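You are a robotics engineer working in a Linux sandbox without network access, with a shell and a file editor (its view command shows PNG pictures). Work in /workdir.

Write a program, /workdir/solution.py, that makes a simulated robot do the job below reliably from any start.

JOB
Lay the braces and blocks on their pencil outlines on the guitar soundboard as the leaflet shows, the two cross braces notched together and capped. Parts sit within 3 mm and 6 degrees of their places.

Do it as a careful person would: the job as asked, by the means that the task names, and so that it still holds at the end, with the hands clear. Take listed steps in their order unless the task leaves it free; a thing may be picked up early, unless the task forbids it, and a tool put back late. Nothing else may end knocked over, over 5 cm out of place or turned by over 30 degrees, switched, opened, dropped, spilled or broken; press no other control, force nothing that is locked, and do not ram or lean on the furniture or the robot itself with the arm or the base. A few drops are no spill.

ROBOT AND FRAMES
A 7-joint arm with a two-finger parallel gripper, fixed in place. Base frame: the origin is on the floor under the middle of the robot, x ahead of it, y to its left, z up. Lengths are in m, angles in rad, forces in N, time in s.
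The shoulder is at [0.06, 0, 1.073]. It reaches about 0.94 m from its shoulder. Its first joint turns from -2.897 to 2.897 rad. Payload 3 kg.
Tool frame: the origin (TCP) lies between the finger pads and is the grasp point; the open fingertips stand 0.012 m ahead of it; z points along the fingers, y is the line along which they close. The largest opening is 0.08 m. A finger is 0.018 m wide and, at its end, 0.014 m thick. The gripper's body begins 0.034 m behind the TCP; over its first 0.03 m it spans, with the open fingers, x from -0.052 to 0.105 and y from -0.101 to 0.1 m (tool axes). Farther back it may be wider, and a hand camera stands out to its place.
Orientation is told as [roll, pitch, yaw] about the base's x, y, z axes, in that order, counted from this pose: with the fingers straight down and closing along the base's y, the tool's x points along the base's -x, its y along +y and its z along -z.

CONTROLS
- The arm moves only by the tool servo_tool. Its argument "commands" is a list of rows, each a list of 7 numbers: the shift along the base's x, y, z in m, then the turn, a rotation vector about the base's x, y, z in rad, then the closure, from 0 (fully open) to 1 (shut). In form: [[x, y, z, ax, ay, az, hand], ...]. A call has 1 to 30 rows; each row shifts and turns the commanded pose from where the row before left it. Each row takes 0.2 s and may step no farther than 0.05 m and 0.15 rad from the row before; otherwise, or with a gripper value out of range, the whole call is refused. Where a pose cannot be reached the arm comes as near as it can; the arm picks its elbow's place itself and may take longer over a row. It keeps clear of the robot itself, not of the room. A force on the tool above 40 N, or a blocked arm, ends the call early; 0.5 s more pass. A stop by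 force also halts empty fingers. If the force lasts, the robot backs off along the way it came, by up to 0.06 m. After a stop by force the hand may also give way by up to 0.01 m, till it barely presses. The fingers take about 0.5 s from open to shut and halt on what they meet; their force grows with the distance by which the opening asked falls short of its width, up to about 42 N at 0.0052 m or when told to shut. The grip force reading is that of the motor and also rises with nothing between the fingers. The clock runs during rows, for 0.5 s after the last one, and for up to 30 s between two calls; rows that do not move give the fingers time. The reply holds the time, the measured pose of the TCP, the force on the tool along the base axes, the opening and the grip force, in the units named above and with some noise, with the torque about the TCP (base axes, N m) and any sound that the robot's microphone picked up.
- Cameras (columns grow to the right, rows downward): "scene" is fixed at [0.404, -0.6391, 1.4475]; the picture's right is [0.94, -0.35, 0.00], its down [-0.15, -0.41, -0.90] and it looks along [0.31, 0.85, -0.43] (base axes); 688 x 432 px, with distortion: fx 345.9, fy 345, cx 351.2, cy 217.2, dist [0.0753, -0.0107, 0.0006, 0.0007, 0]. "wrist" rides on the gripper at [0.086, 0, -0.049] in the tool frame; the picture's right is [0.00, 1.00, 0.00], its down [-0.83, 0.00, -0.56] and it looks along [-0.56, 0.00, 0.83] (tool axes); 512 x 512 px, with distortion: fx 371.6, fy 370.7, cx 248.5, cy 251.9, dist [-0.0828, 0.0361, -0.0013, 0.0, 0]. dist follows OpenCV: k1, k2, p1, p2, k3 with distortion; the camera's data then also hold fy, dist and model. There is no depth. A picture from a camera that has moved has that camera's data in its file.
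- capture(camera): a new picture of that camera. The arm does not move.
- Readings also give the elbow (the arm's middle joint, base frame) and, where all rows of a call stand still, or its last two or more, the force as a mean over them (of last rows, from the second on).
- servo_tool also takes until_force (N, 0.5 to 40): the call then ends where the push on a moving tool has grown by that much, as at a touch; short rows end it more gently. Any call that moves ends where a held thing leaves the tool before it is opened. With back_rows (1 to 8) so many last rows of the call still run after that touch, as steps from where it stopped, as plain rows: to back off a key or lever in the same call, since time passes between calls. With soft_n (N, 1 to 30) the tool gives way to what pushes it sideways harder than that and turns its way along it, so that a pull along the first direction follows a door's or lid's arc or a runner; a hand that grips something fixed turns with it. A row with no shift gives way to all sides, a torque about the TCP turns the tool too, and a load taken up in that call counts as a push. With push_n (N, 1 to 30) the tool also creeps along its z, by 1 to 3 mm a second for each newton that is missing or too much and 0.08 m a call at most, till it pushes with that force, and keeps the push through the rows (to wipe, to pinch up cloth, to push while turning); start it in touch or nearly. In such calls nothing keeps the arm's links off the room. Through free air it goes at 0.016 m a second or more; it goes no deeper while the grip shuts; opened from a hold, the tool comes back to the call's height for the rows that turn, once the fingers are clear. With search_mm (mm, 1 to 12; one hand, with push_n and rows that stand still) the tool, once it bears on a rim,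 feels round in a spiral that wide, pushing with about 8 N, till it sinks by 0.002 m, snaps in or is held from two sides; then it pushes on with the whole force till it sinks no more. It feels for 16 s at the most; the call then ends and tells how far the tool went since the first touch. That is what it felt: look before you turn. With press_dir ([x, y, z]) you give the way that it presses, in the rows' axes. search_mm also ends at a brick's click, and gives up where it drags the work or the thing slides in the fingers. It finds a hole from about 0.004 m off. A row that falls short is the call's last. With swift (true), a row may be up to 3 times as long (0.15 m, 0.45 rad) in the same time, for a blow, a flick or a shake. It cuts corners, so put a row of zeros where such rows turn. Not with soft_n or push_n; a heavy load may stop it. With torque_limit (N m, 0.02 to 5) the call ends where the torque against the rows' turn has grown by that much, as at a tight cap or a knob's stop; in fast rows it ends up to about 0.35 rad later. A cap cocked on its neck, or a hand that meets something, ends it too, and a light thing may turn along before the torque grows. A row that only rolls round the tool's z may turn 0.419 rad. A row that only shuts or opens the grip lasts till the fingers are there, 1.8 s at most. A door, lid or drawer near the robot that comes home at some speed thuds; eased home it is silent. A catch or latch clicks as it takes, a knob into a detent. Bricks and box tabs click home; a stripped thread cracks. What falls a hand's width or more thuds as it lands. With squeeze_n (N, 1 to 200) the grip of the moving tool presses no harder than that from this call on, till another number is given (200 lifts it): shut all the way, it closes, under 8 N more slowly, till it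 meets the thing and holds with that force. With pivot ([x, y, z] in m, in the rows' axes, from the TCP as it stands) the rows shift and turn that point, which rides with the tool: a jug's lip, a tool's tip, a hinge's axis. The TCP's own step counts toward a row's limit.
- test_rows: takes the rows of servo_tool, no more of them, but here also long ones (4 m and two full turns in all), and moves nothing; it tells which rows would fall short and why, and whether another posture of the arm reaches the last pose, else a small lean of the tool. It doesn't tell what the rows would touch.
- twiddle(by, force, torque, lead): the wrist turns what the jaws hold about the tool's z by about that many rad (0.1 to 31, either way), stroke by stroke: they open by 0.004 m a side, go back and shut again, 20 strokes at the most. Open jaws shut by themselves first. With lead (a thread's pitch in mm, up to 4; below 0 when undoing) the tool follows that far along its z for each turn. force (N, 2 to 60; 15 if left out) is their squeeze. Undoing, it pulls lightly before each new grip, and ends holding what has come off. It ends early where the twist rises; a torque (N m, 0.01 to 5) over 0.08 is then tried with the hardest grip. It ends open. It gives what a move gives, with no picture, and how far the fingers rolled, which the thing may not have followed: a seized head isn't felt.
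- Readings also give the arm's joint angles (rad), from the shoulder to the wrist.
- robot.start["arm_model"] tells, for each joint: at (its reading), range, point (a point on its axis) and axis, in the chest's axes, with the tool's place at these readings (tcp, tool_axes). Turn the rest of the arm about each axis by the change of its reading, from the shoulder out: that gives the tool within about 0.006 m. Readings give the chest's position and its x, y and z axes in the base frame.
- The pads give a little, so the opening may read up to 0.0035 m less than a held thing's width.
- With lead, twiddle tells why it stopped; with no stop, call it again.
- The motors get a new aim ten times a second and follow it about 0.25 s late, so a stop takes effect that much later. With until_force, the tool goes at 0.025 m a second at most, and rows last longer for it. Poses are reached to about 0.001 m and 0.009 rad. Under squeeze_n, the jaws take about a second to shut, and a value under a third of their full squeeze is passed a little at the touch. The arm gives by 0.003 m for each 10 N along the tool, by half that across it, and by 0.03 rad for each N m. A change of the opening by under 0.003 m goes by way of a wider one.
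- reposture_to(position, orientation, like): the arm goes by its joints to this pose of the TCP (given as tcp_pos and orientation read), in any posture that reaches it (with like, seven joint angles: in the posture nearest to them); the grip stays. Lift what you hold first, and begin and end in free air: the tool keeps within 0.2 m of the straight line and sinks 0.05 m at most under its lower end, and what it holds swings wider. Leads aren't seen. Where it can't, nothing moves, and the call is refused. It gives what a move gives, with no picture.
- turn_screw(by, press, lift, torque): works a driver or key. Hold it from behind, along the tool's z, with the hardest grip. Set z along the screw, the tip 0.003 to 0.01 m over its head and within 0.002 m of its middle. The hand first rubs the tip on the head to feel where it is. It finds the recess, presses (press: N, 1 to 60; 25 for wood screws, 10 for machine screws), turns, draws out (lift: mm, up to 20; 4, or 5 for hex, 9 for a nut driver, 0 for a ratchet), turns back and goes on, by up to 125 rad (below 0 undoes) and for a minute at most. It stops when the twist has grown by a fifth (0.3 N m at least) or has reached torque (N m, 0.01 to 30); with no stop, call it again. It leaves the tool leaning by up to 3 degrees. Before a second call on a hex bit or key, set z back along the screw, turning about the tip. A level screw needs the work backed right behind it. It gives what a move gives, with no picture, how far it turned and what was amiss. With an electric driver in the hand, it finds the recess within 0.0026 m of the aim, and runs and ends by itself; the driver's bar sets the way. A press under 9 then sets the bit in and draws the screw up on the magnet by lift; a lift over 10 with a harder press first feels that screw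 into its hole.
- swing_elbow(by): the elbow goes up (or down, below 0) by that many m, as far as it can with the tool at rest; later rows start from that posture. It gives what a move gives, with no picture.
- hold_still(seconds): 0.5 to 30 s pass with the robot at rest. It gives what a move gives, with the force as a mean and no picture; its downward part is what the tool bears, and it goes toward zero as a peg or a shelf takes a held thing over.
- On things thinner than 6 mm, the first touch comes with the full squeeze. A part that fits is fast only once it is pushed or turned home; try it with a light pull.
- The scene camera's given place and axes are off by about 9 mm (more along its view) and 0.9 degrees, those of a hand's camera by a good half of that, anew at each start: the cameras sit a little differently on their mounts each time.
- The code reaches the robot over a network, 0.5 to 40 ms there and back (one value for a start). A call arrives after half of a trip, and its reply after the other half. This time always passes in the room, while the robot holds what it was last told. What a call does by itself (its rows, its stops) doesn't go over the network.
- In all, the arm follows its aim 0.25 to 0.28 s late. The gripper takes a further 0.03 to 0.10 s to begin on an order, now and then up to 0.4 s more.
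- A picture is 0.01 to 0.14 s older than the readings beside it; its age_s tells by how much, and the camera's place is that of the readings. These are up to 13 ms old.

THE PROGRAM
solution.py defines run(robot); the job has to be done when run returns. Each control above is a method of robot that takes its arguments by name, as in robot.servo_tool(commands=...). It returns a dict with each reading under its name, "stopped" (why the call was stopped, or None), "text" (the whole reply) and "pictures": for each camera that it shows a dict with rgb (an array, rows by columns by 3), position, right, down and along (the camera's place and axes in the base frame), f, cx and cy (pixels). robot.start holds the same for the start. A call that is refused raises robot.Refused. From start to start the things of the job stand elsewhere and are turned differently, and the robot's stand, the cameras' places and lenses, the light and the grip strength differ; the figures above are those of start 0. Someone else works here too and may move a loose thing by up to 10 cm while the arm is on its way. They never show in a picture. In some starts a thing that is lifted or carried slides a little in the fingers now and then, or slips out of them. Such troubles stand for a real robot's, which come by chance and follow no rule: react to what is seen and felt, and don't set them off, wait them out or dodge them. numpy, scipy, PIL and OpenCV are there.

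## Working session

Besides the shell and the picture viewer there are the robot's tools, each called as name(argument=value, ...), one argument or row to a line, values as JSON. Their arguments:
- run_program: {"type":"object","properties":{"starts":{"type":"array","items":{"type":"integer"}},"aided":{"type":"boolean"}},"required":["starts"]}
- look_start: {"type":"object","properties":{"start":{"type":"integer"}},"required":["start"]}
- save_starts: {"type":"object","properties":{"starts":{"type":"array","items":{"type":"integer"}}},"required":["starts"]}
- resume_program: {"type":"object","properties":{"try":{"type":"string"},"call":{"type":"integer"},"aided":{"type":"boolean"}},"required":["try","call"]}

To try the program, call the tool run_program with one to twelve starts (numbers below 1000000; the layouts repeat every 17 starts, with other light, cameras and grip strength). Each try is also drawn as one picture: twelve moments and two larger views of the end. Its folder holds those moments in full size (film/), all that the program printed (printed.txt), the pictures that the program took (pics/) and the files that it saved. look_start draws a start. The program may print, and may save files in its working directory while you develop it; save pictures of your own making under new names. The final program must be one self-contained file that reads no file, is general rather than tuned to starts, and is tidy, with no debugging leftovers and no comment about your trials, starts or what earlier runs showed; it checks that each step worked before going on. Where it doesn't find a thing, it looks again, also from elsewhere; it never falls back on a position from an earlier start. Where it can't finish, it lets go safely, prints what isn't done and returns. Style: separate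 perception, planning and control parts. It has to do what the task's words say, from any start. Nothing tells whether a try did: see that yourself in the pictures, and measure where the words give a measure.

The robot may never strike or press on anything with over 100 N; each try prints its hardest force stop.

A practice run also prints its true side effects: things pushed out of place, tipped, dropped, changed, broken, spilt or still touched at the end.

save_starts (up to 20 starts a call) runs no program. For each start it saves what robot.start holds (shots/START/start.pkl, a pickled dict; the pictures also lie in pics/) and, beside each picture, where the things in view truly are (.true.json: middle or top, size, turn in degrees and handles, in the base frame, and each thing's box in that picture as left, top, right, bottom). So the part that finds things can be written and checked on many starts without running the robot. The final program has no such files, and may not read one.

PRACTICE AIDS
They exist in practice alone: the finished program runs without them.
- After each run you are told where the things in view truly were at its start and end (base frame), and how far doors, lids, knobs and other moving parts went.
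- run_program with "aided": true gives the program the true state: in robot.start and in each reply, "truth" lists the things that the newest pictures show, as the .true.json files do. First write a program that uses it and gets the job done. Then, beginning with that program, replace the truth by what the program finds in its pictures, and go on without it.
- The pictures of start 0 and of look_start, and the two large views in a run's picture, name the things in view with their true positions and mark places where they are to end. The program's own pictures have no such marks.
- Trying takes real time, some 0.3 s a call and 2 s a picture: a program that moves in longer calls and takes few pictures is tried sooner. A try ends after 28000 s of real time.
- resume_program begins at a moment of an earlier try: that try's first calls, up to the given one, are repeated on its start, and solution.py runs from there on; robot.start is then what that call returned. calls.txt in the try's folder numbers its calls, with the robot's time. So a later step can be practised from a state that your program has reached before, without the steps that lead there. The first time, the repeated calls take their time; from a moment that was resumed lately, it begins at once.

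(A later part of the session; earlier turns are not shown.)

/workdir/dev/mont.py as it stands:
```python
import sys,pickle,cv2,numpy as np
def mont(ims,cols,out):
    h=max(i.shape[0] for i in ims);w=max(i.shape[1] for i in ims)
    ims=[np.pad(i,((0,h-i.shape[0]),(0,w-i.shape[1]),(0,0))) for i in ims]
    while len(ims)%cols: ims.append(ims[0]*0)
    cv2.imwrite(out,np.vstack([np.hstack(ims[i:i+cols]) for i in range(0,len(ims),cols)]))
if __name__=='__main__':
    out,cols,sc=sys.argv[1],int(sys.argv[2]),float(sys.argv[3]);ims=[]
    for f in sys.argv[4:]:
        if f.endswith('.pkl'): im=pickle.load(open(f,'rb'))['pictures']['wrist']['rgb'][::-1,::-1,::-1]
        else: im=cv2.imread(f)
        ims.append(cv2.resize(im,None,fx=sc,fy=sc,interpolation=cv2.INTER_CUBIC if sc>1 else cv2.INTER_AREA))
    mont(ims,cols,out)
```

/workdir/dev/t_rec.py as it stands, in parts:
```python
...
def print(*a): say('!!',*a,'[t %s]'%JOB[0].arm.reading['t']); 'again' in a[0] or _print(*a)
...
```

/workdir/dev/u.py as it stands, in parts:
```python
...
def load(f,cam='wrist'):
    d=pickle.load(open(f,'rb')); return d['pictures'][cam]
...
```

```bash
cd /workdir && cat src/30_parts.py src/40_bench.py dev/lib.py
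```

```text
# ======================================================================================
# Perception: the parts
# ======================================================================================

@dataclass(eq=False)
class Part:
    shape: Shape
    pose: np.ndarray
    fit: float = 0.0        # how well the pictures bear out its outline, from 0 to 1
    seen: float = 0.0       # how many whole outlines' worth the pictures show
    sure: bool = False      # whether close views have told it from the shapes that look like it

    @property
    def middle(self):
        return apply(self.pose, self.shape.middle)

    @property
    def corners(self):
        return apply(self.pose, self.shape.corners)

    @property
    def level(self):
        """A frame in the part's middle, with z up and x along its longest level side."""
        spans = self.pose[:2, :3] * self.shape.size
        x, y = spans[:, np.linalg.norm(spans, axis=0).argmax()]
        return shift(*self.middle) @ turn(z=np.arctan2(y, x))

    @property
    def stance(self):
        """The number of the stance that it is nearest to; 0 is upright."""
        return int(np.argmax([max(round((self.pose @ twin @ inverse(stance))[2, 2], 6) for twin in self.shape.twins)
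                              for stance in self.shape.stances]))

    def ray_depths(self, eye, points, margin):
        """Where the rays from eye meet the part's box (1 at the points); inf where they miss."""
        start = apply(inverse(self.pose), eye) - self.shape.middle
        steps = (points - eye) @ self.pose[:3, :3] + 1e-12
        half = np.sign(steps) * (self.shape.size / 2 + margin)
        entry, leave = ((-half - start) / steps).max(axis=1), ((half - start) / steps).min(axis=1)
        return np.where(entry < leave, entry, np.inf)

    def silhouette(self, view, image, value):
        pixels = view.project(self.corners)
        if np.abs(pixels - view.centre).max() < 1.3 * view.focal[0]:
            for face in self.shape.faces:
                fill(image, pixels[face], value)


def visible_edges(part, view, others, spacing):
    """Sample the edges of the part's faces that look toward the camera.

    Gives points, their pixels, the outward directions in the picture, whether each is on
    the outline or a crease, and how many pixels of plain face lie beside it.
    """
    shape, eye, corners = part.shape, view.pose[:3, 3], part.corners
    normals = shape.normals @ part.pose[:3, :3].T
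    anchors = corners[[face[0] for face in shape.faces]]
    facing = (normals * unit(eye - anchors)).sum(axis=1)
    first, second, own, beside = shape.edges.T
    crease = facing[beside] > 0
    keep = (facing[own] > 0) & ~(crease & ((own > beside) | ((normals[own] * normals[beside]).sum(axis=1) > 0.5)))
    lengths = np.linalg.norm(corners[second] - corners[first], axis=1)
    counts = keep * np.ceil(lengths / spacing).astype(int)
    edge = np.repeat(np.arange(len(counts)), counts)
    share = (np.arange(len(edge)) - np.repeat(np.cumsum(counts) - counts, counts) + 1) / (counts[edge] + 1)
    along = (corners[second] - corners[first])[edge]
    points, along = corners[first][edge] + share[:, None] * along, unit(along)
    pixels = view.project(points)
    outward = unit(view.project(points + 0.1 * MM * along) - pixels)[:, ::-1] * (-1, 1)
    room = np.full(len(edge), np.inf)
    for faces, counted in ((own[edge], True), (beside[edge], crease[edge])):
        inward = np.cross(normals[faces], along)
        depth = np.abs(inward @ part.pose[:3, :3]) @ shape.size
        width = np.abs(((view.project(points + 0.1 * MM * inward) - pixels) * outward).sum(axis=1))
        room = np.where(counted, np.minimum(room, width * depth / (0.1 * MM)), room)
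    good = view.shows(pixels + 3 * outward) & view.shows(pixels - 3 * outward)
    for other in others:
        depths = other.ray_depths(eye, points, 0.7 * MM)
        good &= depths > (1e6 if other.shape.tone == shape.tone else 0.99)
    return points[good], pixels[good], outward[good], ~crease[edge][good], room[good]


def measure_edges(part, view, others, reach, sharp):
    """Search the picture across the part's edges.

    Gives the points, how far out each edge was found (pixels, nan where not) and the pixels
    per metre of motion.  The plain search follows the wood's colour; the sharp one finds the
    steepest step, also along creases.
    """
    spacing = float(np.clip(part.shape.size[0] / 40, 1.2 * MM, 3 * MM))
    points, pixels, outward, outline, room = visible_edges(part, view, others, spacing)
    keep = room > 3 if sharp else outline
    points, pixels, outward, outline = points[keep], pixels[keep], outward[keep], outline[keep]
    if not len(points):
        return points, np.zeros(0), points
    steps = np.arange(-reach - 2.5, reach + 2.6, 0.5)
    line = pixels[:, None] + outward[:, None] * steps[:, None]
    wood = ndimage.uniform_filter1d(sample(view.masks[part.shape.tone], line), 3, axis=1)
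    response = wood[:, 2:-8] - wood[:, 8:-2]
    least = 0.3
    if sharp:
        colours = sample(view.smooth, line, cv2.INTER_CUBIC)
        steepness = np.linalg.norm(colours[:, 4:-6] - colours[:, 6:-4], axis=2)
        gate = np.where(outline, response.max(axis=1) > least, True)
        response = steepness * gate[:, None] * np.where(outline[:, None], np.clip(response / least, 0, 1), 1)
        least = 5.0
    else:
        response = response * (1 - 0.3 * np.abs(steps[5:-5]) / reach)
    index, inside = peak_offsets(response)
    offsets = np.where(inside & (response.max(axis=1) > least), index * 0.5 - reach, np.nan)
    slopes = np.stack([((view.project(points + 0.1 * MM * axis) - pixels) * outward).sum(axis=1)
                       for axis in np.eye(3)], axis=1) / (0.1 * MM)
    return points, offsets, slopes


FREE = np.array([0.02, 0.02, 0.02, 0.3, 0.3, 0.3])
NO_ROLL = FREE * (1, 1, 1, 1e-4, 1, 1)
RESTING = FREE * (1, 1, 1e-4, 1e-4, 1e-4, 1)


def fit_part(part, views, others, slack, reaches, sharp=False, axes=None):
    """Move the part till its edges lie on those in the pictures.

    slack tells how freely it shifts along and turns about the axes (its level frame by
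    default); reaches are the search distances in pixels, one for each round.
    """
    part = Part(part.shape, part.pose)
    others = [o for o in others if np.linalg.norm(o.middle - part.middle)
              < (o.shape.size[0] + part.shape.size[0]) / 2 + 0.07]
    views = [v for v in views if v.shows(v.project(np.vstack([part.corners, part.middle]))).any()]
    pivot = part.level if axes is None else axes
    start, values = part.pose, np.zeros(7)
    stiffness = 1 / np.square(np.r_[slack, 0.05])
    for reach in reaches:
        found = [measure_edges(part, view, others, reach, sharp) for view in views]
        if not sum(np.isfinite(offsets).sum() for _, offsets, _ in found) > 8:
            return part
        points, offsets, slopes = (np.concatenate(a) for a in zip(*found))
        good = np.isfinite(offsets)
        points, offsets = apply(inverse(pivot), points[good]), offsets[good]
        slopes = slopes[good] @ pivot[:3, :3]
        slopes = np.c_[slopes, np.cross(points - values[:3], slopes), np.ones(len(points))]
        step = -values * (np.arange(7) == 6)
        for spread in np.maximum(np.array([0.6, 0.3, 0.15]) * reach, 0.35 if sharp else 0.7):
            errors = offsets - values[6] - slopes @ step
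            weights = 1 / (spread ** 2 + errors ** 2)
            step += np.linalg.solve(slopes.T @ (slopes * weights[:, None]) + np.diag(stiffness),
                                    slopes.T @ (weights * errors) - stiffness * (values + step))
        values += step
        part.pose = pivot @ twist(values[:6]) @ inverse(pivot) @ start
    return judge(part, views, others)


def judge(part, views, others):
    """Set how well the pictures bear out the part's outline, and how much of it they show."""
    offsets = np.concatenate([measure_edges(part, view, others, 4, False)[1] for view in views] + [[]])
    if len(offsets) > 8:
        swell = np.clip(np.median(np.nan_to_num(offsets)), -0.7, 0.7)
        part.fit = np.nan_to_num(np.exp(-np.square((offsets - swell) / 1.5))).mean()
        part.seen = len(offsets) * np.clip(part.shape.size[0] / 40, 1.2 * MM, 3 * MM) / (2 * part.shape.size[:2].sum())
    return part


def set_level(part, bench, within):
    """The part laid exactly flat on the surface under it; None if it is too far from that."""
    axes = part.pose[:3, :3]
    top = axes[:, np.abs(axes[2]).argmax()]
    pose = shift(*part.middle) @ turn(*np.cross(top * np.sign(top[2]), UP)) @ shift(*-part.middle) @ part.pose
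    local = apply(inverse(bench.board) @ pose, part.shape.skin(0.005))
    surfaces = set(bench.ground_at(local).tolist())
    if part.shape in RISERS and np.isclose(max(surfaces), MAT_Z):
        surfaces.add(RISER_Z)
    if part.shape is CAP:
        surfaces.add(LAP_Z)
    drop = min((local[:, 2].min() - z for z in surfaces), key=abs)
    if max(part.shape.distance(pose, part.pose), abs(drop)) > within:
        return None
    return Part(part.shape, shift(z=-drop) @ pose, part.fit, part.seen)


def crispness(part, views, others):
    """How closely the steepest steps in the pictures follow the part's edges, from 0 to 1."""
    offsets = np.concatenate([measure_edges(part, view, others, 2.5, True)[1] for view in views] + [[]])
    return np.nan_to_num(np.exp(-np.square(offsets + 0.3))).sum() / max(len(offsets), 20)


def identify(part, views, others, bench):
    """Measure a part in close views, trying each stance of each shape that it may be taken for.

    The fit of the part that is returned is its crispness.
    """
    slack = FREE if part.shape in BLOCKS else NO_ROLL
    shapes = next((group for group in LOOKALIKES if part.shape in group and not part.sure), [part.shape])
    rough = fit_part(part, views, others, slack, (14, 10, 6))
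    upright = min((rough.pose @ part.shape.turned(axes) for axes in QUARTER_TURNS),
                  key=lambda pose: np.abs(pose - rough.level)[:3, :3].sum())
    options = []
    for shape in shapes:
        for stance in shape.stances:
            guess = Part(shape, upright @ shift(*part.shape.middle) @ frame(axes=stance[:3, :3]) @ shift(*-shape.middle))
            guess = fit_part(guess, views, others, slack, (10, 6, 4))
            for start, freedom, favour in ((guess, FREE, 0), (set_level(guess, bench, 4.5 * MM), RESTING, 0.15)):
                if start:
                    option = fit_part(start, views, others, freedom, (4, 3, 2, 1.5), sharp=True)
                    option.fit = crispness(option, views, others)
                    options.append((option.fit + favour, option))
    best = max(options, key=lambda option: option[0])[1]
    if best.shape in NOTCHES and not part.sure:
        best.shape = max(NOTCHES, key=lambda shape: crispness(Part(NOTCHES[shape], best.pose), views, others))
    return best


def overhead(views, grid, name, heights, known=()):
    """For each cell: the best share of views that show this colour at one height, and that height.

    What known parts hide counts for nothing; the share is nan where no view shows the cell.
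    """
    layers = []
    for view in views:
        hidden = np.zeros_like(view.clear)
        for part in known:
            part.silhouette(view, hidden, 1)
        clear = view.clear * (1 - widened(hidden, 5))
        layer = np.dstack([view.masks[name] * clear, clear]).astype(np.float32)
        layers.append(cv2.undistort(layer, view.matrix, view.lens))
    best, height = np.full(grid.shape, -1, np.float32), np.zeros(grid.shape, np.float32)
    for z in heights:
        cells = np.array([[0, grid.cell, grid.origin[0]], [grid.cell, 0, grid.origin[1]], [0, 0, z], [0, 0, 1]])
        total = sum(cv2.warpPerspective(layer, view.matrix @ (inverse(view.pose) @ grid.pose @ cells)[:3],
                                        grid.shape[::-1], flags=cv2.INTER_LINEAR | cv2.WARP_INVERSE_MAP)
                    for view, layer in zip(views, layers))
        share = np.where(total[..., 1] > 0.9, total[..., 0] / (total[..., 1] + 0.2), -1)
        height[share > best] = z
        best = np.maximum(best, share)
    return np.where(best < 0, np.nan, best), height


def longest_bar(points):
    """The points (x, y, z) that make the longest straight bar among these."""
    best = np.zeros(len(points), bool)
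    for angle in np.radians(np.arange(0, 180, 1.5)):
        across = points[:, :2] @ (-np.sin(angle), np.cos(angle))
        counts, edges = np.histogram(across, np.arange(across.min(), across.max() + 0.004, 0.002))
        band = np.abs(across - edges[np.convolve(counts, np.ones(4))[2:len(counts) + 2].argmax()] - 0.002) < 0.01
        if band.sum() > best.sum():
            best = band
    return points[best]


def guesses(shape, points, ground, lenient):
    """Poses in which this shape could be the blob of points (in the board frame)."""
    centre = points.mean(axis=0)
    x, y = np.linalg.eigh(np.cov(points[:, :2].T))[1][:, 1]
    axes = shift(*centre[:2]) @ turn(z=np.arctan2(y, x))
    local = apply(inverse(axes), points)
    low, high = local[:, 0].min(), local[:, 0].max()
    for stance in shape.stances:
        length, width, height = np.abs(stance[:3, :3]) @ shape.size
        spare, stance = high - low - length, shift(z=-height / 2) @ stance
        if shape in BLOCKS:
            if -0.02 < spare < 0.05:
                for angle in np.radians(np.arange(0, 180, 30)):
                    yield axes @ shift(z=ground(centre[:2]) + height / 2) @ turn(z=angle) @ stance
            continue
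        if -0.012 < spare < 0.02:
            middles = [(low + high) / 2]
        elif lenient and spare > -0.6 * length:
            middles = [low + length / 2, high - length / 2]
        else:
            continue
        rise, level = np.polyfit(local[:, 0], local[:, 2], 1) if length > 0.1 else (0, centre[2])
        for middle, angle in itertools.product(middles, (0, np.pi) if shape is PLATE else (0,)):
            yield (axes @ shift(middle, 0, level + rise * middle) @ turn(y=-np.arctan(rise))
                   @ turn(z=angle) @ stance)


def find_parts(views, bench, wanted, known, least=0.4):
    """Find as many of the wanted shapes as the views show, apart from the known parts."""
    wanted, found, grid = list(wanted), [], bench.search_grid
    for lenient in (False, True, True):
        options = []
        for tone in {shape.tone for shape in wanted}:
            share, height = overhead(views, grid, tone, np.arange(-0.021, 0.018, 0.003), known + found)
            wood = (share > 0.68) & bench.searched()
            bridged = cv2.morphologyEx(wood.astype(np.uint8), cv2.MORPH_CLOSE, np.ones((15, 15))) > 0
            labels, count = ndimage.label(wood | bridged & np.isnan(share), np.ones((3, 3)))
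            for rows, columns in ndimage.value_indices(labels * wood, ignore_value=0).values():
                points = np.c_[grid.local(rows, columns), height[rows, columns]]
                if len(points) < 15:
                    continue
                points = longest_bar(points) if tone == "spruce" else points
                for shape in {shape for shape in wanted if shape.tone == tone}:
                    slack = FREE if shape in BLOCKS else NO_ROLL
                    for guess in guesses(shape, points, bench.ground_at, lenient):
                        part = fit_part(Part(shape, grid.pose @ guess), views, known + found, slack, (10, 6, 4))
                        if part.fit > 0.33:
                            part = fit_part(part, views, known + found, slack, (4, 3, 2), sharp=True)
                            part.fit = crispness(part, views, known + found)
                            options.append(part)
        for part in sorted(options, key=lambda p: -p.fit):
            if (part.fit > least and part.seen > 0.6 and part.shape in wanted and bench.bears(part)
                    and not any(overlap(part, other) for other in known + found)):
                wanted.remove(part.shape)
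                found.append(part)
    return found


def overlap(part, other):
    """Whether two parts claim the same room."""
    small, large = sorted((part, other), key=lambda p: p.shape.size.prod())
    spine = np.outer(np.linspace(-0.45, 0.45, 19), small.shape.size * (1, 0, 0)) + small.shape.middle
    local = apply(inverse(large.pose) @ small.pose, spine) - large.shape.middle
    return (np.abs(local) < large.shape.size / 2 + 0.001).all(axis=1).mean() > 0.3
# ======================================================================================
# Perception: the bench that the parts lie on
# ======================================================================================

def enclosing_box(points):
    """The level pose and size of the smallest rectangle round these points, long side along x."""
    centre, size, angle = cv2.minAreaRect(np.float32(points / MM))
    return (shift(*np.array(centre) * MM) @ turn(z=np.radians(angle + 90 * (size[1] > size[0]))),
            np.sort(size)[::-1] * MM)


def find_leaflet(views, grid):
    """The middle of the leaflet's foot in the board frame, x toward its back; None if unseen."""
    paper = np.nan_to_num(overhead(views, grid, "paper", [BENCH_Z])[0])
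    best, foot = 0.25, None
    for angle in np.radians(np.arange(-40, 40.1, 1)):
        turned = Grid(turn(z=angle), (0.05, 0.45), (-0.6, 0.6), 0.003)
        image = sample(paper, grid.pixels(turned.points()), border=cv2.BORDER_CONSTANT)
        band = cv2.blur(image, (round(LEAFLET_WIDTH / turned.cell), 3))
        scores = band[4:] - band[:-4]
        row, column = np.unravel_index(scores.argmax(), scores.shape)
        if scores[row, column] > best:
            best, foot = scores[row, column], turned.pose @ shift(*turned.local(row + 2, column))
    return foot


class Bench:
    """Heights of all that stays put (mats, workboard, tray, leaflet), in the board frame."""

    def __init__(self, board, views=()):
        self.board = board
        self.grid = Grid(board, (-0.45, 0.6), (-0.9, 0.9), 0.001)
        self.search_grid = Grid(board, (-0.3, 0.42), (-0.78, 0.78), 0.0015)
        self.ground = np.full(self.grid.shape, BENCH_Z, np.float32)
        self.mats, self.risers = [], []
        for polygon, z in [(WORKBOARD, WORKBOARD_Z), (SOUNDBOARD, 0), (SOUNDHOLE, WORKBOARD_Z),
                           *((clamp, CLAMP_Z) for clamp in CLAMPS)]:
            self.grid.paint(self.ground, polygon, z)
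        if views:
            self.add_mats(views)
            self.add_tray(views)
            self.add_leaflet(views)

    def add_mats(self, views):
        felt = overhead(views, self.search_grid, "felt", [MAT_Z])[0] > 0.5
        felt = cv2.morphologyEx(opened(felt, 5), cv2.MORPH_CLOSE, np.ones((19, 19)))
        self.mats = [enclosing_box(patch)[0] for patch in self.search_grid.patches(felt, 0.03)]
        for mat in self.mats:
            self.grid.paint(self.ground, placed_outline(mat, rectangle(*MAT_SIZE)), MAT_Z)

    def add_tray(self, views):
        yellow = overhead(views, self.search_grid, "yellow", [TRAY_Z - 0.003])[0] > 0.6
        for patch in self.search_grid.patches(opened(yellow, 25), 0.005):
            pose, size = enclosing_box(patch)
            self.grid.paint(self.ground, placed_outline(pose, rectangle(*size + 0.004)), TRAY_Z)

    def add_leaflet(self, views):
        self.leaflet = find_leaflet(views, self.search_grid)
        if self.leaflet is not None:
            for back in np.arange(-0.004, LEAFLET_HEIGHT / LEAFLET_SLOPE, 0.002):
                slab = rectangle(LEAFLET_DEPTH - back, LEAFLET_WIDTH + 0.02, x=(LEAFLET_DEPTH + back) / 2)
                self.grid.paint(self.ground, placed_outline(self.leaflet, slab), BENCH_Z + LEAFLET_SLOPE * (back + 0.008))

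    def add_riser(self, riser):
        if not any(overlap(riser, other) for other in self.risers):
            self.risers.append(riser)
            self.grid.paint(self.ground, placed_outline(inverse(self.board) @ riser.pose, riser.shape.footprint), RISER_Z)

    def note_riser_under(self, part):
        """Enter the block under a thin part that lies raised over a mat."""
        pose = inverse(self.board) @ part.pose
        if part.shape in RISERS and pose[2, 2] > 0.999 and abs(pose[2, 3] - RISER_Z) < 0.5 * MM:
            self.add_riser(Part(RISERS[part.shape], part.pose @ shift(z=MAT_Z - RISER_Z)))

    def ground_at(self, local):
        return sample(self.ground, self.grid.pixels(np.atleast_2d(local)), cv2.INTER_NEAREST).squeeze()

    def bears(self, part):
        """Whether the part neither sinks into the bench nor floats far over it."""
        local = apply(inverse(self.board) @ part.pose, part.shape.skin(0.01))
        clearance = local[:, 2] - self.ground_at(local)
        return np.percentile(clearance, 5) > -0.006 and clearance.min() < 0.02

    def searched(self):
        """The cells of the search grid in which a part can lie."""
        cells = self.search_grid.local(*np.indices(self.search_grid.shape))
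        return self.ground_at(cells) < TRAY_Z - MM
import sys,pickle,glob,time,os,json
sys.path.insert(0,'/workdir/dev')
from mont import mont
for _f in sorted(glob.glob('/workdir/src/*.py')): exec(compile(open(_f).read(),_f,'exec'))
np.set_printoptions(suppress=True,linewidth=170,precision=3)
NAMES={'rosewood bridge plate':PLATE,'wide flat brace':FLAT,'soundhole strip':STRIP,'short soundhole block':SHORT,'lower cross brace':LOWER,'upper cross brace':UPPER,'rosewood lap cap':CAP,'thick upper bar':THICK,'long tone bar':TONE,'neck block':NECK,'tail block':TAIL,'finger brace':FINGER}
class Rec:
    def __init__(self,i):
        f=i if isinstance(i,str) and not i.isdigit() else f'/workdir/rec/{i}.pkl'
        if os.path.isdir(f): f+='/rec.pkl'
        self.r=r=pickle.load(open(f,'rb')); self.log=r['log']; self.tags=[l['tag'] for l in self.log]
        self.calviews=[self.raw(n) for n,t in enumerate(self.tags) if t=='cal']
        self.cal=Calibration(self.calviews,r['board']); self.board=self.cal.board
        self.truth=[]
        for l in [r]+[l for l in self.log if l['tag'] in('cal','survey')][:25]:
            for t in l['truth'] or []:
                if t['name'] in NAMES and not any(t['name']==u['name'] and np.allclose(t['centre'],u['centre'],atol=0.003) for u in self.truth): self.truth.append(t)
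    def raw(self,n): l=self.log[n]; return View(l['pic'],l['tool'],l['opening'])
    def view(self,n): return self.cal.correct(self.raw(n))
    def views(self,tag,most=30): return [self.view(n) for n in [n for n,t in enumerate(self.tags) if t==tag][:most]]
def tpose(t):
    s=NAMES[t['name']]; yaw=t['yaw']+(90 if s in(PLATE,NECK,TAIL) else 0)
    return shift(*t['centre'])@turn(z=np.radians(yaw))@shift(*-s.middle)
def u8(a): return np.clip(a,0,255).astype(np.uint8)[...,::-1].copy()
def draw(part,view,size=330,others=(),marks=None,gain=1.3):
    px=view.project(part.corners); c=(px.max(0)+px.min(0))/2; h=min(np.ptp(px,axis=0).max()/2+14,256); c=np.clip(c,h,512-h); k=size/(2*h)
    M=np.array([[k,0,(h-c[0])*k],[0,k,(h-c[1])*k]])
    im=cv2.warpAffine(u8(view.rgb*gain),M,(size,size),flags=cv2.INTER_CUBIC)
    pts,pix,out,ol,room=visible_edges(part,view,others,0.002)
    for p,o in zip(pix,ol): cv2.circle(im,tuple(np.round((M@[*p,1])*16).astype(int)),10,(255,255,0) if o else (255,0,255),-1,cv2.LINE_AA,4)
    return im
SH={s.name:s for s in NAMES.values()}
def scene(i):
    r=pickle.load(open(f'/workdir/rec/{i}.scene','rb')); b=Bench(r['board']); b.ground=np.round(r['ground'].astype(np.float32),3); b.mats=r['mats']
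    return Kinematics(pickle.load(open(f'/workdir/shots/{i%17}/start.pkl','rb'))),b,[Part(SH[n],p) for n,p in r['parts']]
def desc(p,b):
    loc=inverse(b.board)@p.pose
    return '%s %s up %s'%(p.shape.name,(apply(inverse(b.board),p.middle)*1e3).round(1),loc[2,:3].round(2))
```

```bash
cd /workdir && for s in 1 6; do echo "=== $s"; grep -n -v "feel" runs/013_start$s/log.txt | cut -c1-170 | head -70; done
```

```text
=== 1
1:survey 17 parts
2:PLACE 0 wide flat brace
3:  examined wide flat brace [ 71.6 315.2  -1.5] yaw -180.0 tilt 0.0 fit 0.85 err [-0.  -0.1  0.9] 0 t 135.1 pic 28
4:  take wide flat brace [-0.  0. 13.] lean 0/0 open 0.028 cost 0.2 to [  0. 146.   0.]
7:  held w 14.8 f 20.8 [-0.7 -0.  12.8]
8:    in hand hover wide flat brace [-0.1  0.2  0.1] tilt 0 w 14.8
11:PLACE 0 wide flat brace
12:  examined wide flat brace [  0.3 146.5   2.5] yaw -179.9 tilt 0.0 fit 0.79 err [0.4 0.3 0.9] 0 t 176.8 pic 33
13:PLACE 1 bridge plate
14:  examined bridge plate [ 86.7 269.3  -2. ] yaw 0.1 tilt 0.0 fit 0.79 err [0.  0.1 0.4] 0 t 192.8 pic 36
15:  take bridge plate [ 0.  0. 13.] lean 0/0 open 0.044 cost 0.1 to [  0. -54.   0.]
18:  held w 31.0 f 20.0 [ 0.5  0.  13.4]
19:    in hand hover rosewood bridge plate [0.5 0.4 0.3] tilt 0 w 31.0
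22:PLACE 1 bridge plate
23:  examined bridge plate [  0.5 -53.2   2. ] yaw -0.2 tilt 0.0 fit 0.70 err [-0.6 -0.4  0.4] 0 t 240.0 pic 41
24:PLACE 2 short soundhole block
25:  examined short soundhole block [-183.9   12.9  -19.5] yaw 51.9 tilt 0.0 fit 0.59 err [ 0.1 -0.1  0.9] 0 t 264.8 pic 44
26:  take short soundhole block [ 2.1  0.  14.8] lean 10/10 open 0.014 cost 2.2 to [ 0. 26.  0.]
27:Trying again: the arm fell short.
28:PLACE 2 short soundhole block
29:  examined short soundhole block [-183.9   12.7  -19.5] yaw 51.9 tilt 0.0 fit 0.56 err [ 0.1 -0.2  0.9] 0 t 299.1 pic 47
30:  take short soundhole block [ 2.1  0.  14.8] lean 10/10 open 0.014 cost 2.2 to [ 0. 26.  0.]
31:Trying again: the arm fell short.
32:PLACE 2 short soundhole block
33:  examined short soundhole block [-183.8   12.9  -19.5] yaw 52.0 tilt 0.0 fit 0.63 err [ 0.2 -0.   0.9] 0 t 337.8 pic 50
34:  take short soundhole block [ 2.1  0.  14.8] lean 10/10 open 0.014 cost 2.2 to [ 0. 26.  0.]
35:Trying again: the arm fell short.
36:PLACE 2 short soundhole block
37:  examined short soundhole block [-183.7   12.7  -19.5] yaw 51.6 tilt 0.0 fit 0.60 err [ 0.3 -0.2  0.9] 0 t 373.1 pic 53
38:  take short soundhole block [ 2.1  0.  14.8] lean 10/10 open 0.014 cost 2.2 to [ 0. 26.  0.]
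39:Trying again: the arm fell short.
40:PLACE 2 short soundhole block
41:  examined short soundhole block [-184.    12.6  -19.5] yaw 51.8 tilt 0.0 fit 0.60 err [ 0.  -0.3  0.9] 0 t 409.6 pic 56
42:  take short soundhole block [ 2.1  0.  14.8] lean 10/10 open 0.014 cost 2.2 to [ 0. 26.  0.]
43:Trying again: the arm fell short.
44:PLACE 2 short soundhole block
45:  examined short soundhole block [-183.7   12.7  -19.5] yaw 51.6 tilt 0.0 fit 0.57 err [ 0.3 -0.2  0.9] 0 t 451.1 pic 59
46:  take short soundhole block [ 2.1  0.  14.8] lean 10/10 open 0.014 cost 2.2 to [ 0. 26.  0.]
47:Trying again: the arm fell short.
48:PLACE 2 short soundhole block
49:  examined short soundhole block [-183.9   12.8  -19.5] yaw 51.7 tilt 0.0 fit 0.59 err [ 0.1 -0.2  0.9] 0 t 491.8 pic 62
50:  take short soundhole block [ 2.1  0.  14.8] lean 10/10 open 0.014 cost 2.2 to [ 0. 26.  0.]
51:Trying again: the arm fell short.
52:PLACE 2 short soundhole block
53:  examined short soundhole block [-183.8   12.9  -19.5] yaw 51.8 tilt 0.0 fit 0.52 err [ 0.2 -0.   0.9] 0 t 534.0 pic 65
54:  take short soundhole block [ 2.1  0.  14.8] lean 10/10 open 0.014 cost 2.2 to [ 0. 26.  0.]
55:Trying again: the arm fell short.
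56:PLACE 2 short soundhole block
57:  examined short soundhole block [-183.9   12.8  -19.5] yaw 52.0 tilt 0.0 fit 0.59 err [ 0.1 -0.1  0.9] 0 t 576.4 pic 68
58:  take short soundhole block [ 2.1  0.  14.8] lean 10/10 open 0.014 cost 2.2 to [ 0. 26.  0.]
59:Trying again: the arm fell short.
60:PLACE 2 short soundhole block
61:  examined short soundhole block [-183.8   12.8  -19.5] yaw 51.8 tilt 0.0 fit 0.62 err [ 0.2 -0.1  0.9] 0 t 614.8 pic 71
62:  take short soundhole block [ 2.1  0.  14.8] lean 10/10 open 0.014 cost 2.2 to [ 0. 26.  0.]
63:Trying again: the arm fell short.
64:PLACE 2 short soundhole block
65:  examined short soundhole block [-183.7   12.7  -19.5] yaw 51.9 tilt 0.0 fit 0.59 err [ 0.3 -0.2  0.9] 0 t 653.0 pic 74
66:  take short soundhole block [ 2.1  0.  14.8] lean 10/10 open 0.014 cost 2.2 to [ 0. 26.  0.]
67:Trying again: the arm fell short.
68:PLACE 2 short soundhole block
69:  examined short soundhole block [-183.7   12.6  -19.5] yaw 51.8 tilt 0.0 fit 0.57 err [ 0.3 -0.3  0.9] 0 t 693.3 pic 77
70:  take short soundhole block [ 2.1  0.  14.8] lean 10/10 open 0.014 cost 2.2 to [ 0. 26.  0.]
71:Trying again: the arm fell short.
72:PLACE 2 short soundhole block
73:  examined short soundhole block [-183.8   12.8  -19.5] yaw 51.9 tilt 0.0 fit 0.57 err [ 0.2 -0.1  0.9] 0 t 734.8 pic 80
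74:  take short soundhole block [ 2.1  0.  14.8] lean 10/10 open 0.014 cost 2.2 to [ 0. 26.  0.]
75:Trying again: the arm fell short.
76:PLACE 2 short soundhole block
77:  examined short soundhole block [-183.7   12.6  -19.5] yaw 52.2 tilt 0.0 fit 0.51 err [ 0.3 -0.3  0.9] 0 t 774.6 pic 83
78:  take short soundhole block [ 2.1  0.  14.8] lean 10/10 open 0.014 cost 2.2 to [ 0. 26.  0.]
=== 6
1:survey 16 parts
2:PLACE 0 wide flat brace
3:  examined wide flat brace [ 68.4 322.1  -1.5] yaw 173.1 tilt 0.0 fit 0.86 err [-0.3  0.1  0.7] 0 t 129.3 pic 28
4:  take wide flat brace [-0.  0. 13.] lean 0/0 open 0.023 cost 1.2 to [  0. 146.   0.]
7:  held w 15.1 f 19.0 [ 0.   0.  12.5]
8:    in hand hover wide flat brace [-0.3 -0.1 -0.2] tilt 0 w 15.1
11:PLACE 0 wide flat brace
12:  examined wide flat brace [ -0.3 145.9   2.5] yaw -179.9 tilt 0.0 fit 0.70 err [-0.2 -0.1  0.7] 0 t 171.7 pic 33
13:PLACE 1 bridge plate
14:  examined bridge plate [ 77.5 274.6  -2. ] yaw -6.9 tilt 0.0 fit 0.49 err [-0.2 -0.5  0.2] 0 t 191.9 pic 36
15:  take bridge plate [ 0.  0. 13.] lean 0/0 open 0.044 cost 0.2 to [  0. -54.   0.]
18:  held w 31.1 f 18.9 [-0.  -0.  13.5]
19:    in hand hover rosewood bridge plate [ 0.5 -0.1  0.2] tilt 1 w 31.1
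23:PLACE 1 bridge plate
24:  examined bridge plate [ -0.3 -54.1   2. ] yaw -0.1 tilt 0.0 fit 0.59 err [ 0.6 -0.1  0.2] 0 t 241.5 pic 41
25:PLACE 2 short soundhole block
26:Trying again: the arm fell short.
27:PLACE 2 short soundhole block
28:Trying again: the arm fell short.
29:PLACE 2 short soundhole block
30:  examined short soundhole block [-189.4  117.   -19.5] yaw 45.8 tilt 0.0 fit 0.53 err [0.7 0.2 0.7] 0 t 309.4 pic 48
31:  take short soundhole block [ 0.   0.  14.5] lean 0/0 open 0.019 cost 0.2 to [ 0. 26.  0.]
34:  held w 6.3 f 21.6 [ 0.8 -0.  13.6]
35:    in hand hover short soundhole block [ 0.6 -0.6  0.5] tilt 0 w 6.3
38:Trying again: there is no way for the arm.
39:PLACE 2 short soundhole block
40:Trying again: the arm fell short.
41:PLACE 2 short soundhole block
42:Trying again: the arm fell short.
43:PLACE 2 short soundhole block
44:Trying again: the arm fell short.
45:PLACE 2 short soundhole block
46:Trying again: the arm fell short.
47:PLACE 2 short soundhole block
48:Trying again: the arm fell short.
49:PLACE 2 short soundhole block
50:Trying again: the arm fell short.
51:PLACE 2 short soundhole block
52:Trying again: the arm fell short.
53:PLACE 2 short soundhole block
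54:Trying again: the arm fell short.
55:PLACE 2 short soundhole block
56:Trying again: the arm fell short.
57:PLACE 2 short soundhole block
58:Trying again: the arm fell short.
59:PLACE 2 short soundhole block
60:Trying again: the arm fell short.
61:PLACE 3 soundhole strip
62:  examined soundhole strip [-62.7 337.9  -1. ] yaw 173.1 tilt 0.0 fit 0.75 err [-0.4 -0.   0.2] 0 t 391.2 pic 53
63:  take soundhole strip [-0.  0. 13.] lean 0/0 open 0.022 cost 0.2 to [52. 90.  0.]
66:  held w 9.2 f 16.7 [ 0.2  0.  12.8]
67:    in hand hover soundhole strip [-0.4 -0.7  0.5] tilt 0 w 9.2
71:PLACE 3 soundhole strip
72:  examined soundhole strip [51.7 89.5  3. ] yaw -90.1 tilt 0.0 fit 0.78 err [-0.2 -0.5  0.2] 0 t 455.5 pic 58
73:PLACE 4 soundhole strip
74:  examined soundhole strip [-132.1  346.2   -1. ] yaw 173.0 tilt 0.0 fit 0.73 err [0.2 0.3 0.2] 0 t 475.8 pic 61
75:  take soundhole strip [-2.1  0.  14.5] lean 10/10 open 0.022 cost 1.3 to [-52.  90.   0.]
78:  held w 9.3 f 19.2 [-0.3  0.  15.3]
79:    in hand hover soundhole strip [ 0.5 -0.1  0.5] tilt 1 w 9.3
82:PLACE 4 soundhole strip
83:  examined soundhole strip [-52.6  89.4   3. ] yaw -89.7 tilt 0.0 fit 0.54 err [-0.5 -0.5  0.2] 0 t 536.1 pic 66
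84:PLACE 5 lower cross brace
85:  examined lower cross brace [ 85.3 466.3 -16.5] yaw 162.4 tilt 0.0 fit 0.63 err [-0.3  0.2 -0.3] 0 t 559.8 pic 69
86:  take lower cross brace [20.   0.  16.8] lean 0/0 open 0.019 cost 1.8 to [ 21. -19.   0.]
89:  held w 6.4 f 21.8 [20.3  0.  16.8]
90:    in hand hover lower cross brace [ 0.  -0.1 -0. ] tilt 0 w 6.4
93:PLACE 5 lower cross brace
94:  examined lower cross brace [ 20.4 -18.6   7.5] yaw -41.9 tilt 0.0 fit 0.70 err [0.4 0.4 0.7] 0 t 639.3 pic 74
95:PLACE 6 upper cross brace
96:  examined upper cross brace [ 20.3 402.9  -4.5] yaw 179.7 tilt 0.0 fit 0.69 err [-0.3 -0.1  0.7] 0 t 660.5 pic 77
```

```bash
cd /workdir && ls runs/013_start1 runs/013_start6; head -c 1500 runs/013_start6/calls.txt; echo; awk 'NR>=88 && NR<=135' runs/013_start6/calls.txt | cut -c1-200
```

```text
runs/013_start1:
calls.txt
film
film.png
log.txt
pics
printed.txt
rec.pkl
solution.py

runs/013_start6:
calls.txt
film
film.png
log.txt
pics
printed.txt
rec.pkl
solution.py
1 2.3 s servo_tool
2 4.0 s servo_tool
3 4.7 s servo_tool
4 4.7 s capture
5 7.3 s servo_tool
6 9.2 s servo_tool
7 9.9 s servo_tool
8 9.9 s capture
9 12.1 s servo_tool
10 12.8 s servo_tool
11 12.8 s capture
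12 15.0 s servo_tool
13 15.7 s servo_tool
14 15.7 s capture
15 18.5 s servo_tool
16 19.2 s servo_tool
17 19.2 s capture
18 21.0 s servo_tool
19 22.7 s servo_tool
20 23.4 s servo_tool
21 23.4 s capture
22 25.4 s servo_tool
23 27.3 s servo_tool
24 28.0 s servo_tool
25 28.1 s capture
26 30.4 s servo_tool
27 32.7 s servo_tool
28 34.6 s servo_tool
29 35.4 s servo_tool
30 35.4 s capture
31 37.1 s servo_tool
32 37.9 s servo_tool
33 37.9 s capture
34 39.6 s servo_tool
35 40.4 s servo_tool
36 40.4 s capture
37 42.2 s servo_tool
38 43.0 s servo_tool
39 43.0 s capture
40 44.8 s servo_tool
41 45.5 s servo_tool
42 45.5 s capture
43 48.2 s servo_tool
44 48.9 s servo_tool
45 49.0 s capture
46 50.6 s servo_tool
47 51.3 s servo_tool
48 51.3 s capture
49 53.1 s servo_tool
50 53.8 s servo_tool
51 53.8 s capture
52 56.3 s servo_tool
53 57.0 s servo_tool
54 57.0 s capture
55 58.8 s servo_tool
56 59.5 s servo_tool
57 59.5 s capture
58 61.3 s servo_tool
59 62.6 s swing_elbow
60 64.1 s servo_tool
61 64.1 s capture
62 65.9 s servo_tool
63 66.7 s servo_tool
64 66.7 s capture
65 68.4 s servo_tool
66 69.2 s swing_elbow
67 70.0 s servo_tool
68 70.8 s swing_elbow
69 71.5 s servo_tool
70 71.5 s capture
71 73.2 s servo_tool
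72 74.0 s servo_tool
73 74.0 s capture
74 75.7 s servo_tool
75 76.4 s servo_tool
76
88 119.6 s servo_tool
89 119.6 s capture
90 121.9 s servo_tool
91 123.8 s servo_tool
92 124.6 s servo_tool
93 124.6 s capture
94 126.7 s servo_tool
95 128.6 s servo_tool
96 129.3 s servo_tool
97 129.3 s capture
98 133.7 s servo_tool
99 135.0 s servo_tool
100 135.7 s servo_tool
101 135.7 s capture
102 138.3 s servo_tool
103 139.1 s servo_tool
104 140.6 s servo_tool
105 142.3 s servo_tool
106 143.5 s servo_tool
107 144.4 s servo_tool
108 146.3 s servo_tool
109 147.1 s servo_tool
110 147.1 s capture
111 150.0 s servo_tool
112 150.8 s servo_tool
113 151.5 s servo_tool
114 153.8 s servo_tool
115 154.9 s servo_tool
116 156.6 s servo_tool
117 159.3 s servo_tool
118 161.5 s servo_tool
119 162.2 s servo_tool
120 162.2 s capture
121 164.5 s servo_tool
122 166.4 s servo_tool
123 167.1 s servo_tool
124 167.2 s capture
125 169.2 s servo_tool
126 170.9 s servo_tool
127 171.7 s servo_tool
128 171.7 s capture
129 173.7 s servo_tool
130 174.4 s servo_tool
131 174.5 s capture
132 177.5 s servo_tool
133 180.1 s servo_tool
134 182.6 s servo_tool
135 183.9 s swing_elbow
```

```bash
cd /workdir && cat > /tmp/j.py <<'E'
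import sys,pickle,numpy as np
np.set_printoptions(suppress=True,linewidth=170,precision=2)
r=pickle.load(open(sys.argv[1]+'/rec.pkl','rb'))
a,b=int(sys.argv[2]),int(sys.argv[3])
for n,l in enumerate(r['log']):
    if a<=n<=b: print(n,l['tag'],l['tool'][:3,3],'z',l['tool'][:3,2],np.array(l['joints']))
E
python3 /tmp/j.py runs/013_start6 39 54; python3 /tmp/j.py runs/013_start1 39 48; python3 - <<'E'
import pickle
s=pickle.load(open('/workdir/shots/6/start.pkl','rb'))
print(s['arm_model']); print(s['text'][:1500])
E
```

```text
39 close38 [ 0.51 -0.09  0.84] z [-0.26  0.34 -0.9 ] [ 0.04  0.33 -0.32  2.26  0.44  0.98  1.58]
40 close38 [ 0.49 -0.07  0.85] z [-0.    0.01 -1.  ] [-0.28  0.11  0.1   2.62 -0.01  0.42 -2.05]
41 close41 [0.29 0.13 0.83] z [-0.04 -0.22 -0.98] [ 0.82 -0.18 -0.34  3.03 -0.53  0.47  1.06]
42 close41 [0.32 0.11 0.83] z [-0.21  0.05 -0.98] [ 0.72 -0.14 -0.37  2.98  0.16  0.47  1.9 ]
43 close43 [0.29 0.12 0.83] z [-0.04 -0.22 -0.98] [ 1.23 -0.23 -0.83  3.01 -0.72  0.54  1.18]
44 close43 [0.32 0.11 0.83] z [-0.21  0.05 -0.98] [ 1.13 -0.19 -0.86  2.98 -0.07  0.47  2.04]
45 close45 [0.29 0.13 0.83] z [-0.05 -0.22 -0.97] [ 1.22 -0.22 -0.81  3.01 -0.7   0.54  1.18]
46 close45 [0.32 0.11 0.83] z [-0.21  0.05 -0.98] [ 1.11 -0.19 -0.84  2.99 -0.07  0.48  2.05]
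47 close45 [0.3  0.1  0.84] z [-0.01  0.   -1.  ] [-0.58 -0.49  1.37  3.03  1.18  0.54 -3.08]
48 take48 [0.3  0.11 0.81] z [ 0.  0. -1.] [-0.73 -0.38  1.57  3.02  1.29  0.4  -1.23]
49 take48 [0.3  0.11 0.78] z [-0.01 -0.   -1.  ] [-1.75 -0.2   2.53  2.96  1.34  0.12 -1.34]
50 close50 [0.42 0.32 0.85] z [-0.    0.02 -1.  ] [-1.75 -0.28  2.52  2.45  0.38  0.48 -1.34]
51 close50 [0.41 0.33 0.85] z [ 0.01  0.01 -1.  ] [-1.74 -0.26  2.53  2.46  0.33  0.47  0.33]
52 close50 [0.44 0.34 0.85] z [-0.2  -0.08 -0.98] [-1.97 -0.38  2.69  2.2   0.32  0.83  1.54]
53 take53 [0.42 0.33 0.83] z [-0. -0. -1.] [-1.98 -0.3   2.75  2.43  0.26  0.45  0.67]
54 take53 [0.54 0.08 0.8 ] z [ 0.  0. -1.] [-2.59 -0.37  2.8   2.43  0.35  0.38 -1.66]
39 close38 [ 0.51 -0.14  0.85] z [-0.25  0.34 -0.91] [-0.08  0.36 -0.29  2.21  0.39  1.    1.53]
40 close38 [ 0.49 -0.12  0.85] z [-0.    0.01 -1.  ] [-0.46  0.14  0.17  2.58 -0.04  0.43 -2.13]
41 close41 [ 0.32 -0.04  0.82] z [-0.19 -0.15 -0.97] [-0.29 -0.11  0.18  3.03 -0.38  0.42  0.31]
42 close41 [ 0.34 -0.04  0.83] z [-0.43  0.   -0.9 ] [-0.31  0.01  0.19  2.8  -0.08  0.77  1.21]
43 close41 [ 0.32 -0.04  0.83] z [-0.11 -0.19 -0.98] [ 0.58 -0.25 -0.83  3.03 -0.88  0.52 -1.9 ]
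44 close44 [ 0.31 -0.01  0.81] z [-0.07 -0.54 -0.84] [ 0.76 -0.03 -0.61  2.97 -1.05  0.67  0.54]
45 close44 [ 0.34 -0.04  0.83] z [-0.43  0.01 -0.9 ] [ 0.58  0.01 -0.71  2.8  -0.06  0.77  1.21]
46 close44 [ 0.32 -0.04  0.83] z [-0.11 -0.19 -0.98] [ 0.61 -0.26 -0.87  3.02 -0.89  0.53 -1.87]
47 close47 [ 0.31 -0.01  0.81] z [-0.07 -0.54 -0.84] [ 0.83 -0.04 -0.66  2.97 -1.04  0.68  0.53]
48 close47 [ 0.34 -0.04  0.83] z [-0.43  0.01 -0.9 ] [ 0.64  0.01 -0.76  2.8  -0.06  0.77  1.2 ]
{'at': [0.42202, -0.20665, 0.0075, 2.51921, 0.00209, 0.82886, 0.42743], 'range': [[-2.86234, 2.86234], [-1.72788, 1.72788], [-2.86234, 2.86234], [0.10472, 3.03687], [-2.86234, 2.86234], [-0.57596, 3.12414], [-3.64774, 2.07694]], 'point': [[0.06, 0.0, 0.0], [0.06, 0.0, 0.0], [0.0009, -0.0265, 0.3093], [0.0743, 0.0071, 0.3262], [0.3825, 0.1479, 0.1276], [0.3825, 0.1479, 0.1276], [0.4626, 0.1844, 0.0206]], 'axis': [[0.0, 0.0, 1.0], [-0.4096, 0.9123, 0.0], [-0.1871, -0.084, 0.9787], [-0.4163, 0.9092, -0.0015], [0.6707, 0.3059, -0.6757], [-0.415, 0.9098, 0.0], [0.0001, 0.0, -1.0]], 'slides': [False, False, False, False, False, False, False], 'tcp': [0.4626, 0.1844, -0.0794], 'tool_axes': [[-1.0, -0.0005, -0.0001], [-0.0005, 1.0, 0.0], [0.0001, 0.0, -1.0]]}
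t: 0.0
tcp_pos: [0.4625, 0.1846, 0.9936]
orientation: [0.0, 0.0, 0.0]
wrist_force: [0.0, 0.6, 0.4]
moment: [0.0, -0.01, 0.01]
width: 0.0799
grip_force: 0.1
joint angles: [0.422, -0.206, 0.007, 2.519, 0.002, 0.829, 0.428]
elbow: [0.0746, 0.0065, 1.3993]
chest position: [-0.0, -0.0003, 1.073]
chest axes: [[1.0, 0.0004, 0.0], [-0.0004, 1.0, 0.0], [0.0, 0.0, 1.0]]
```

```bash
cd /workdir && cat > /tmp/r.py <<'E'
import sys,pickle,glob,json,numpy as np
np.set_printoptions(suppress=True,linewidth=170,precision=3)
for i in range(17):
    seen={}
    for f in glob.glob(f'/workdir/shots/{i}/pics/*.true.json'):
        d=json.load(open(f)); d=d if isinstance(d,list) else d.get('things',d)
        for t in d:
            if 'centre' in t: seen[(t['name'],tuple(np.round(t['centre'],2)))]=t
    out=[]
    for t in seen.values():
        c=np.array(t['centre']); r=np.hypot(c[0]-.06,c[1]); 
        if r<0.36 or r>0.78: out.append('%s r=%.3f z=%.3f rel=%.0f'%(t['name'],r,c[2],(t.get('yaw',0)-np.degrees(np.arctan2(c[1],c[0]-.06)))%180))
    print(i,len(seen),out)
E
python3 /tmp/r.py
```

```text
0 16 ['thick upper bar r=0.806 z=0.756 rel=128', 'long tone bar r=0.852 z=0.755 rel=26']
1 16 ['short soundhole block r=0.246 z=0.744 rel=62', 'long tone bar r=0.325 z=0.746 rel=130']
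2 16 []
3 16 []
4 16 []
5 16 ['soundhole strip r=0.352 z=0.763 rel=134']
6 16 ['short soundhole block r=0.257 z=0.744 rel=22']
7 16 ['short soundhole block r=0.359 z=0.744 rel=36']
8 16 []
9 16 []
10 16 ['short soundhole block r=0.325 z=0.744 rel=38']
11 16 []
12 16 ['tail block r=0.318 z=0.768 rel=24']
13 16 []
14 16 ['short soundhole block r=0.273 z=0.744 rel=171', 'tail block r=0.296 z=0.768 rel=41']
15 16 ['upper cross brace r=0.782 z=0.759 rel=149']
16 16 []
```

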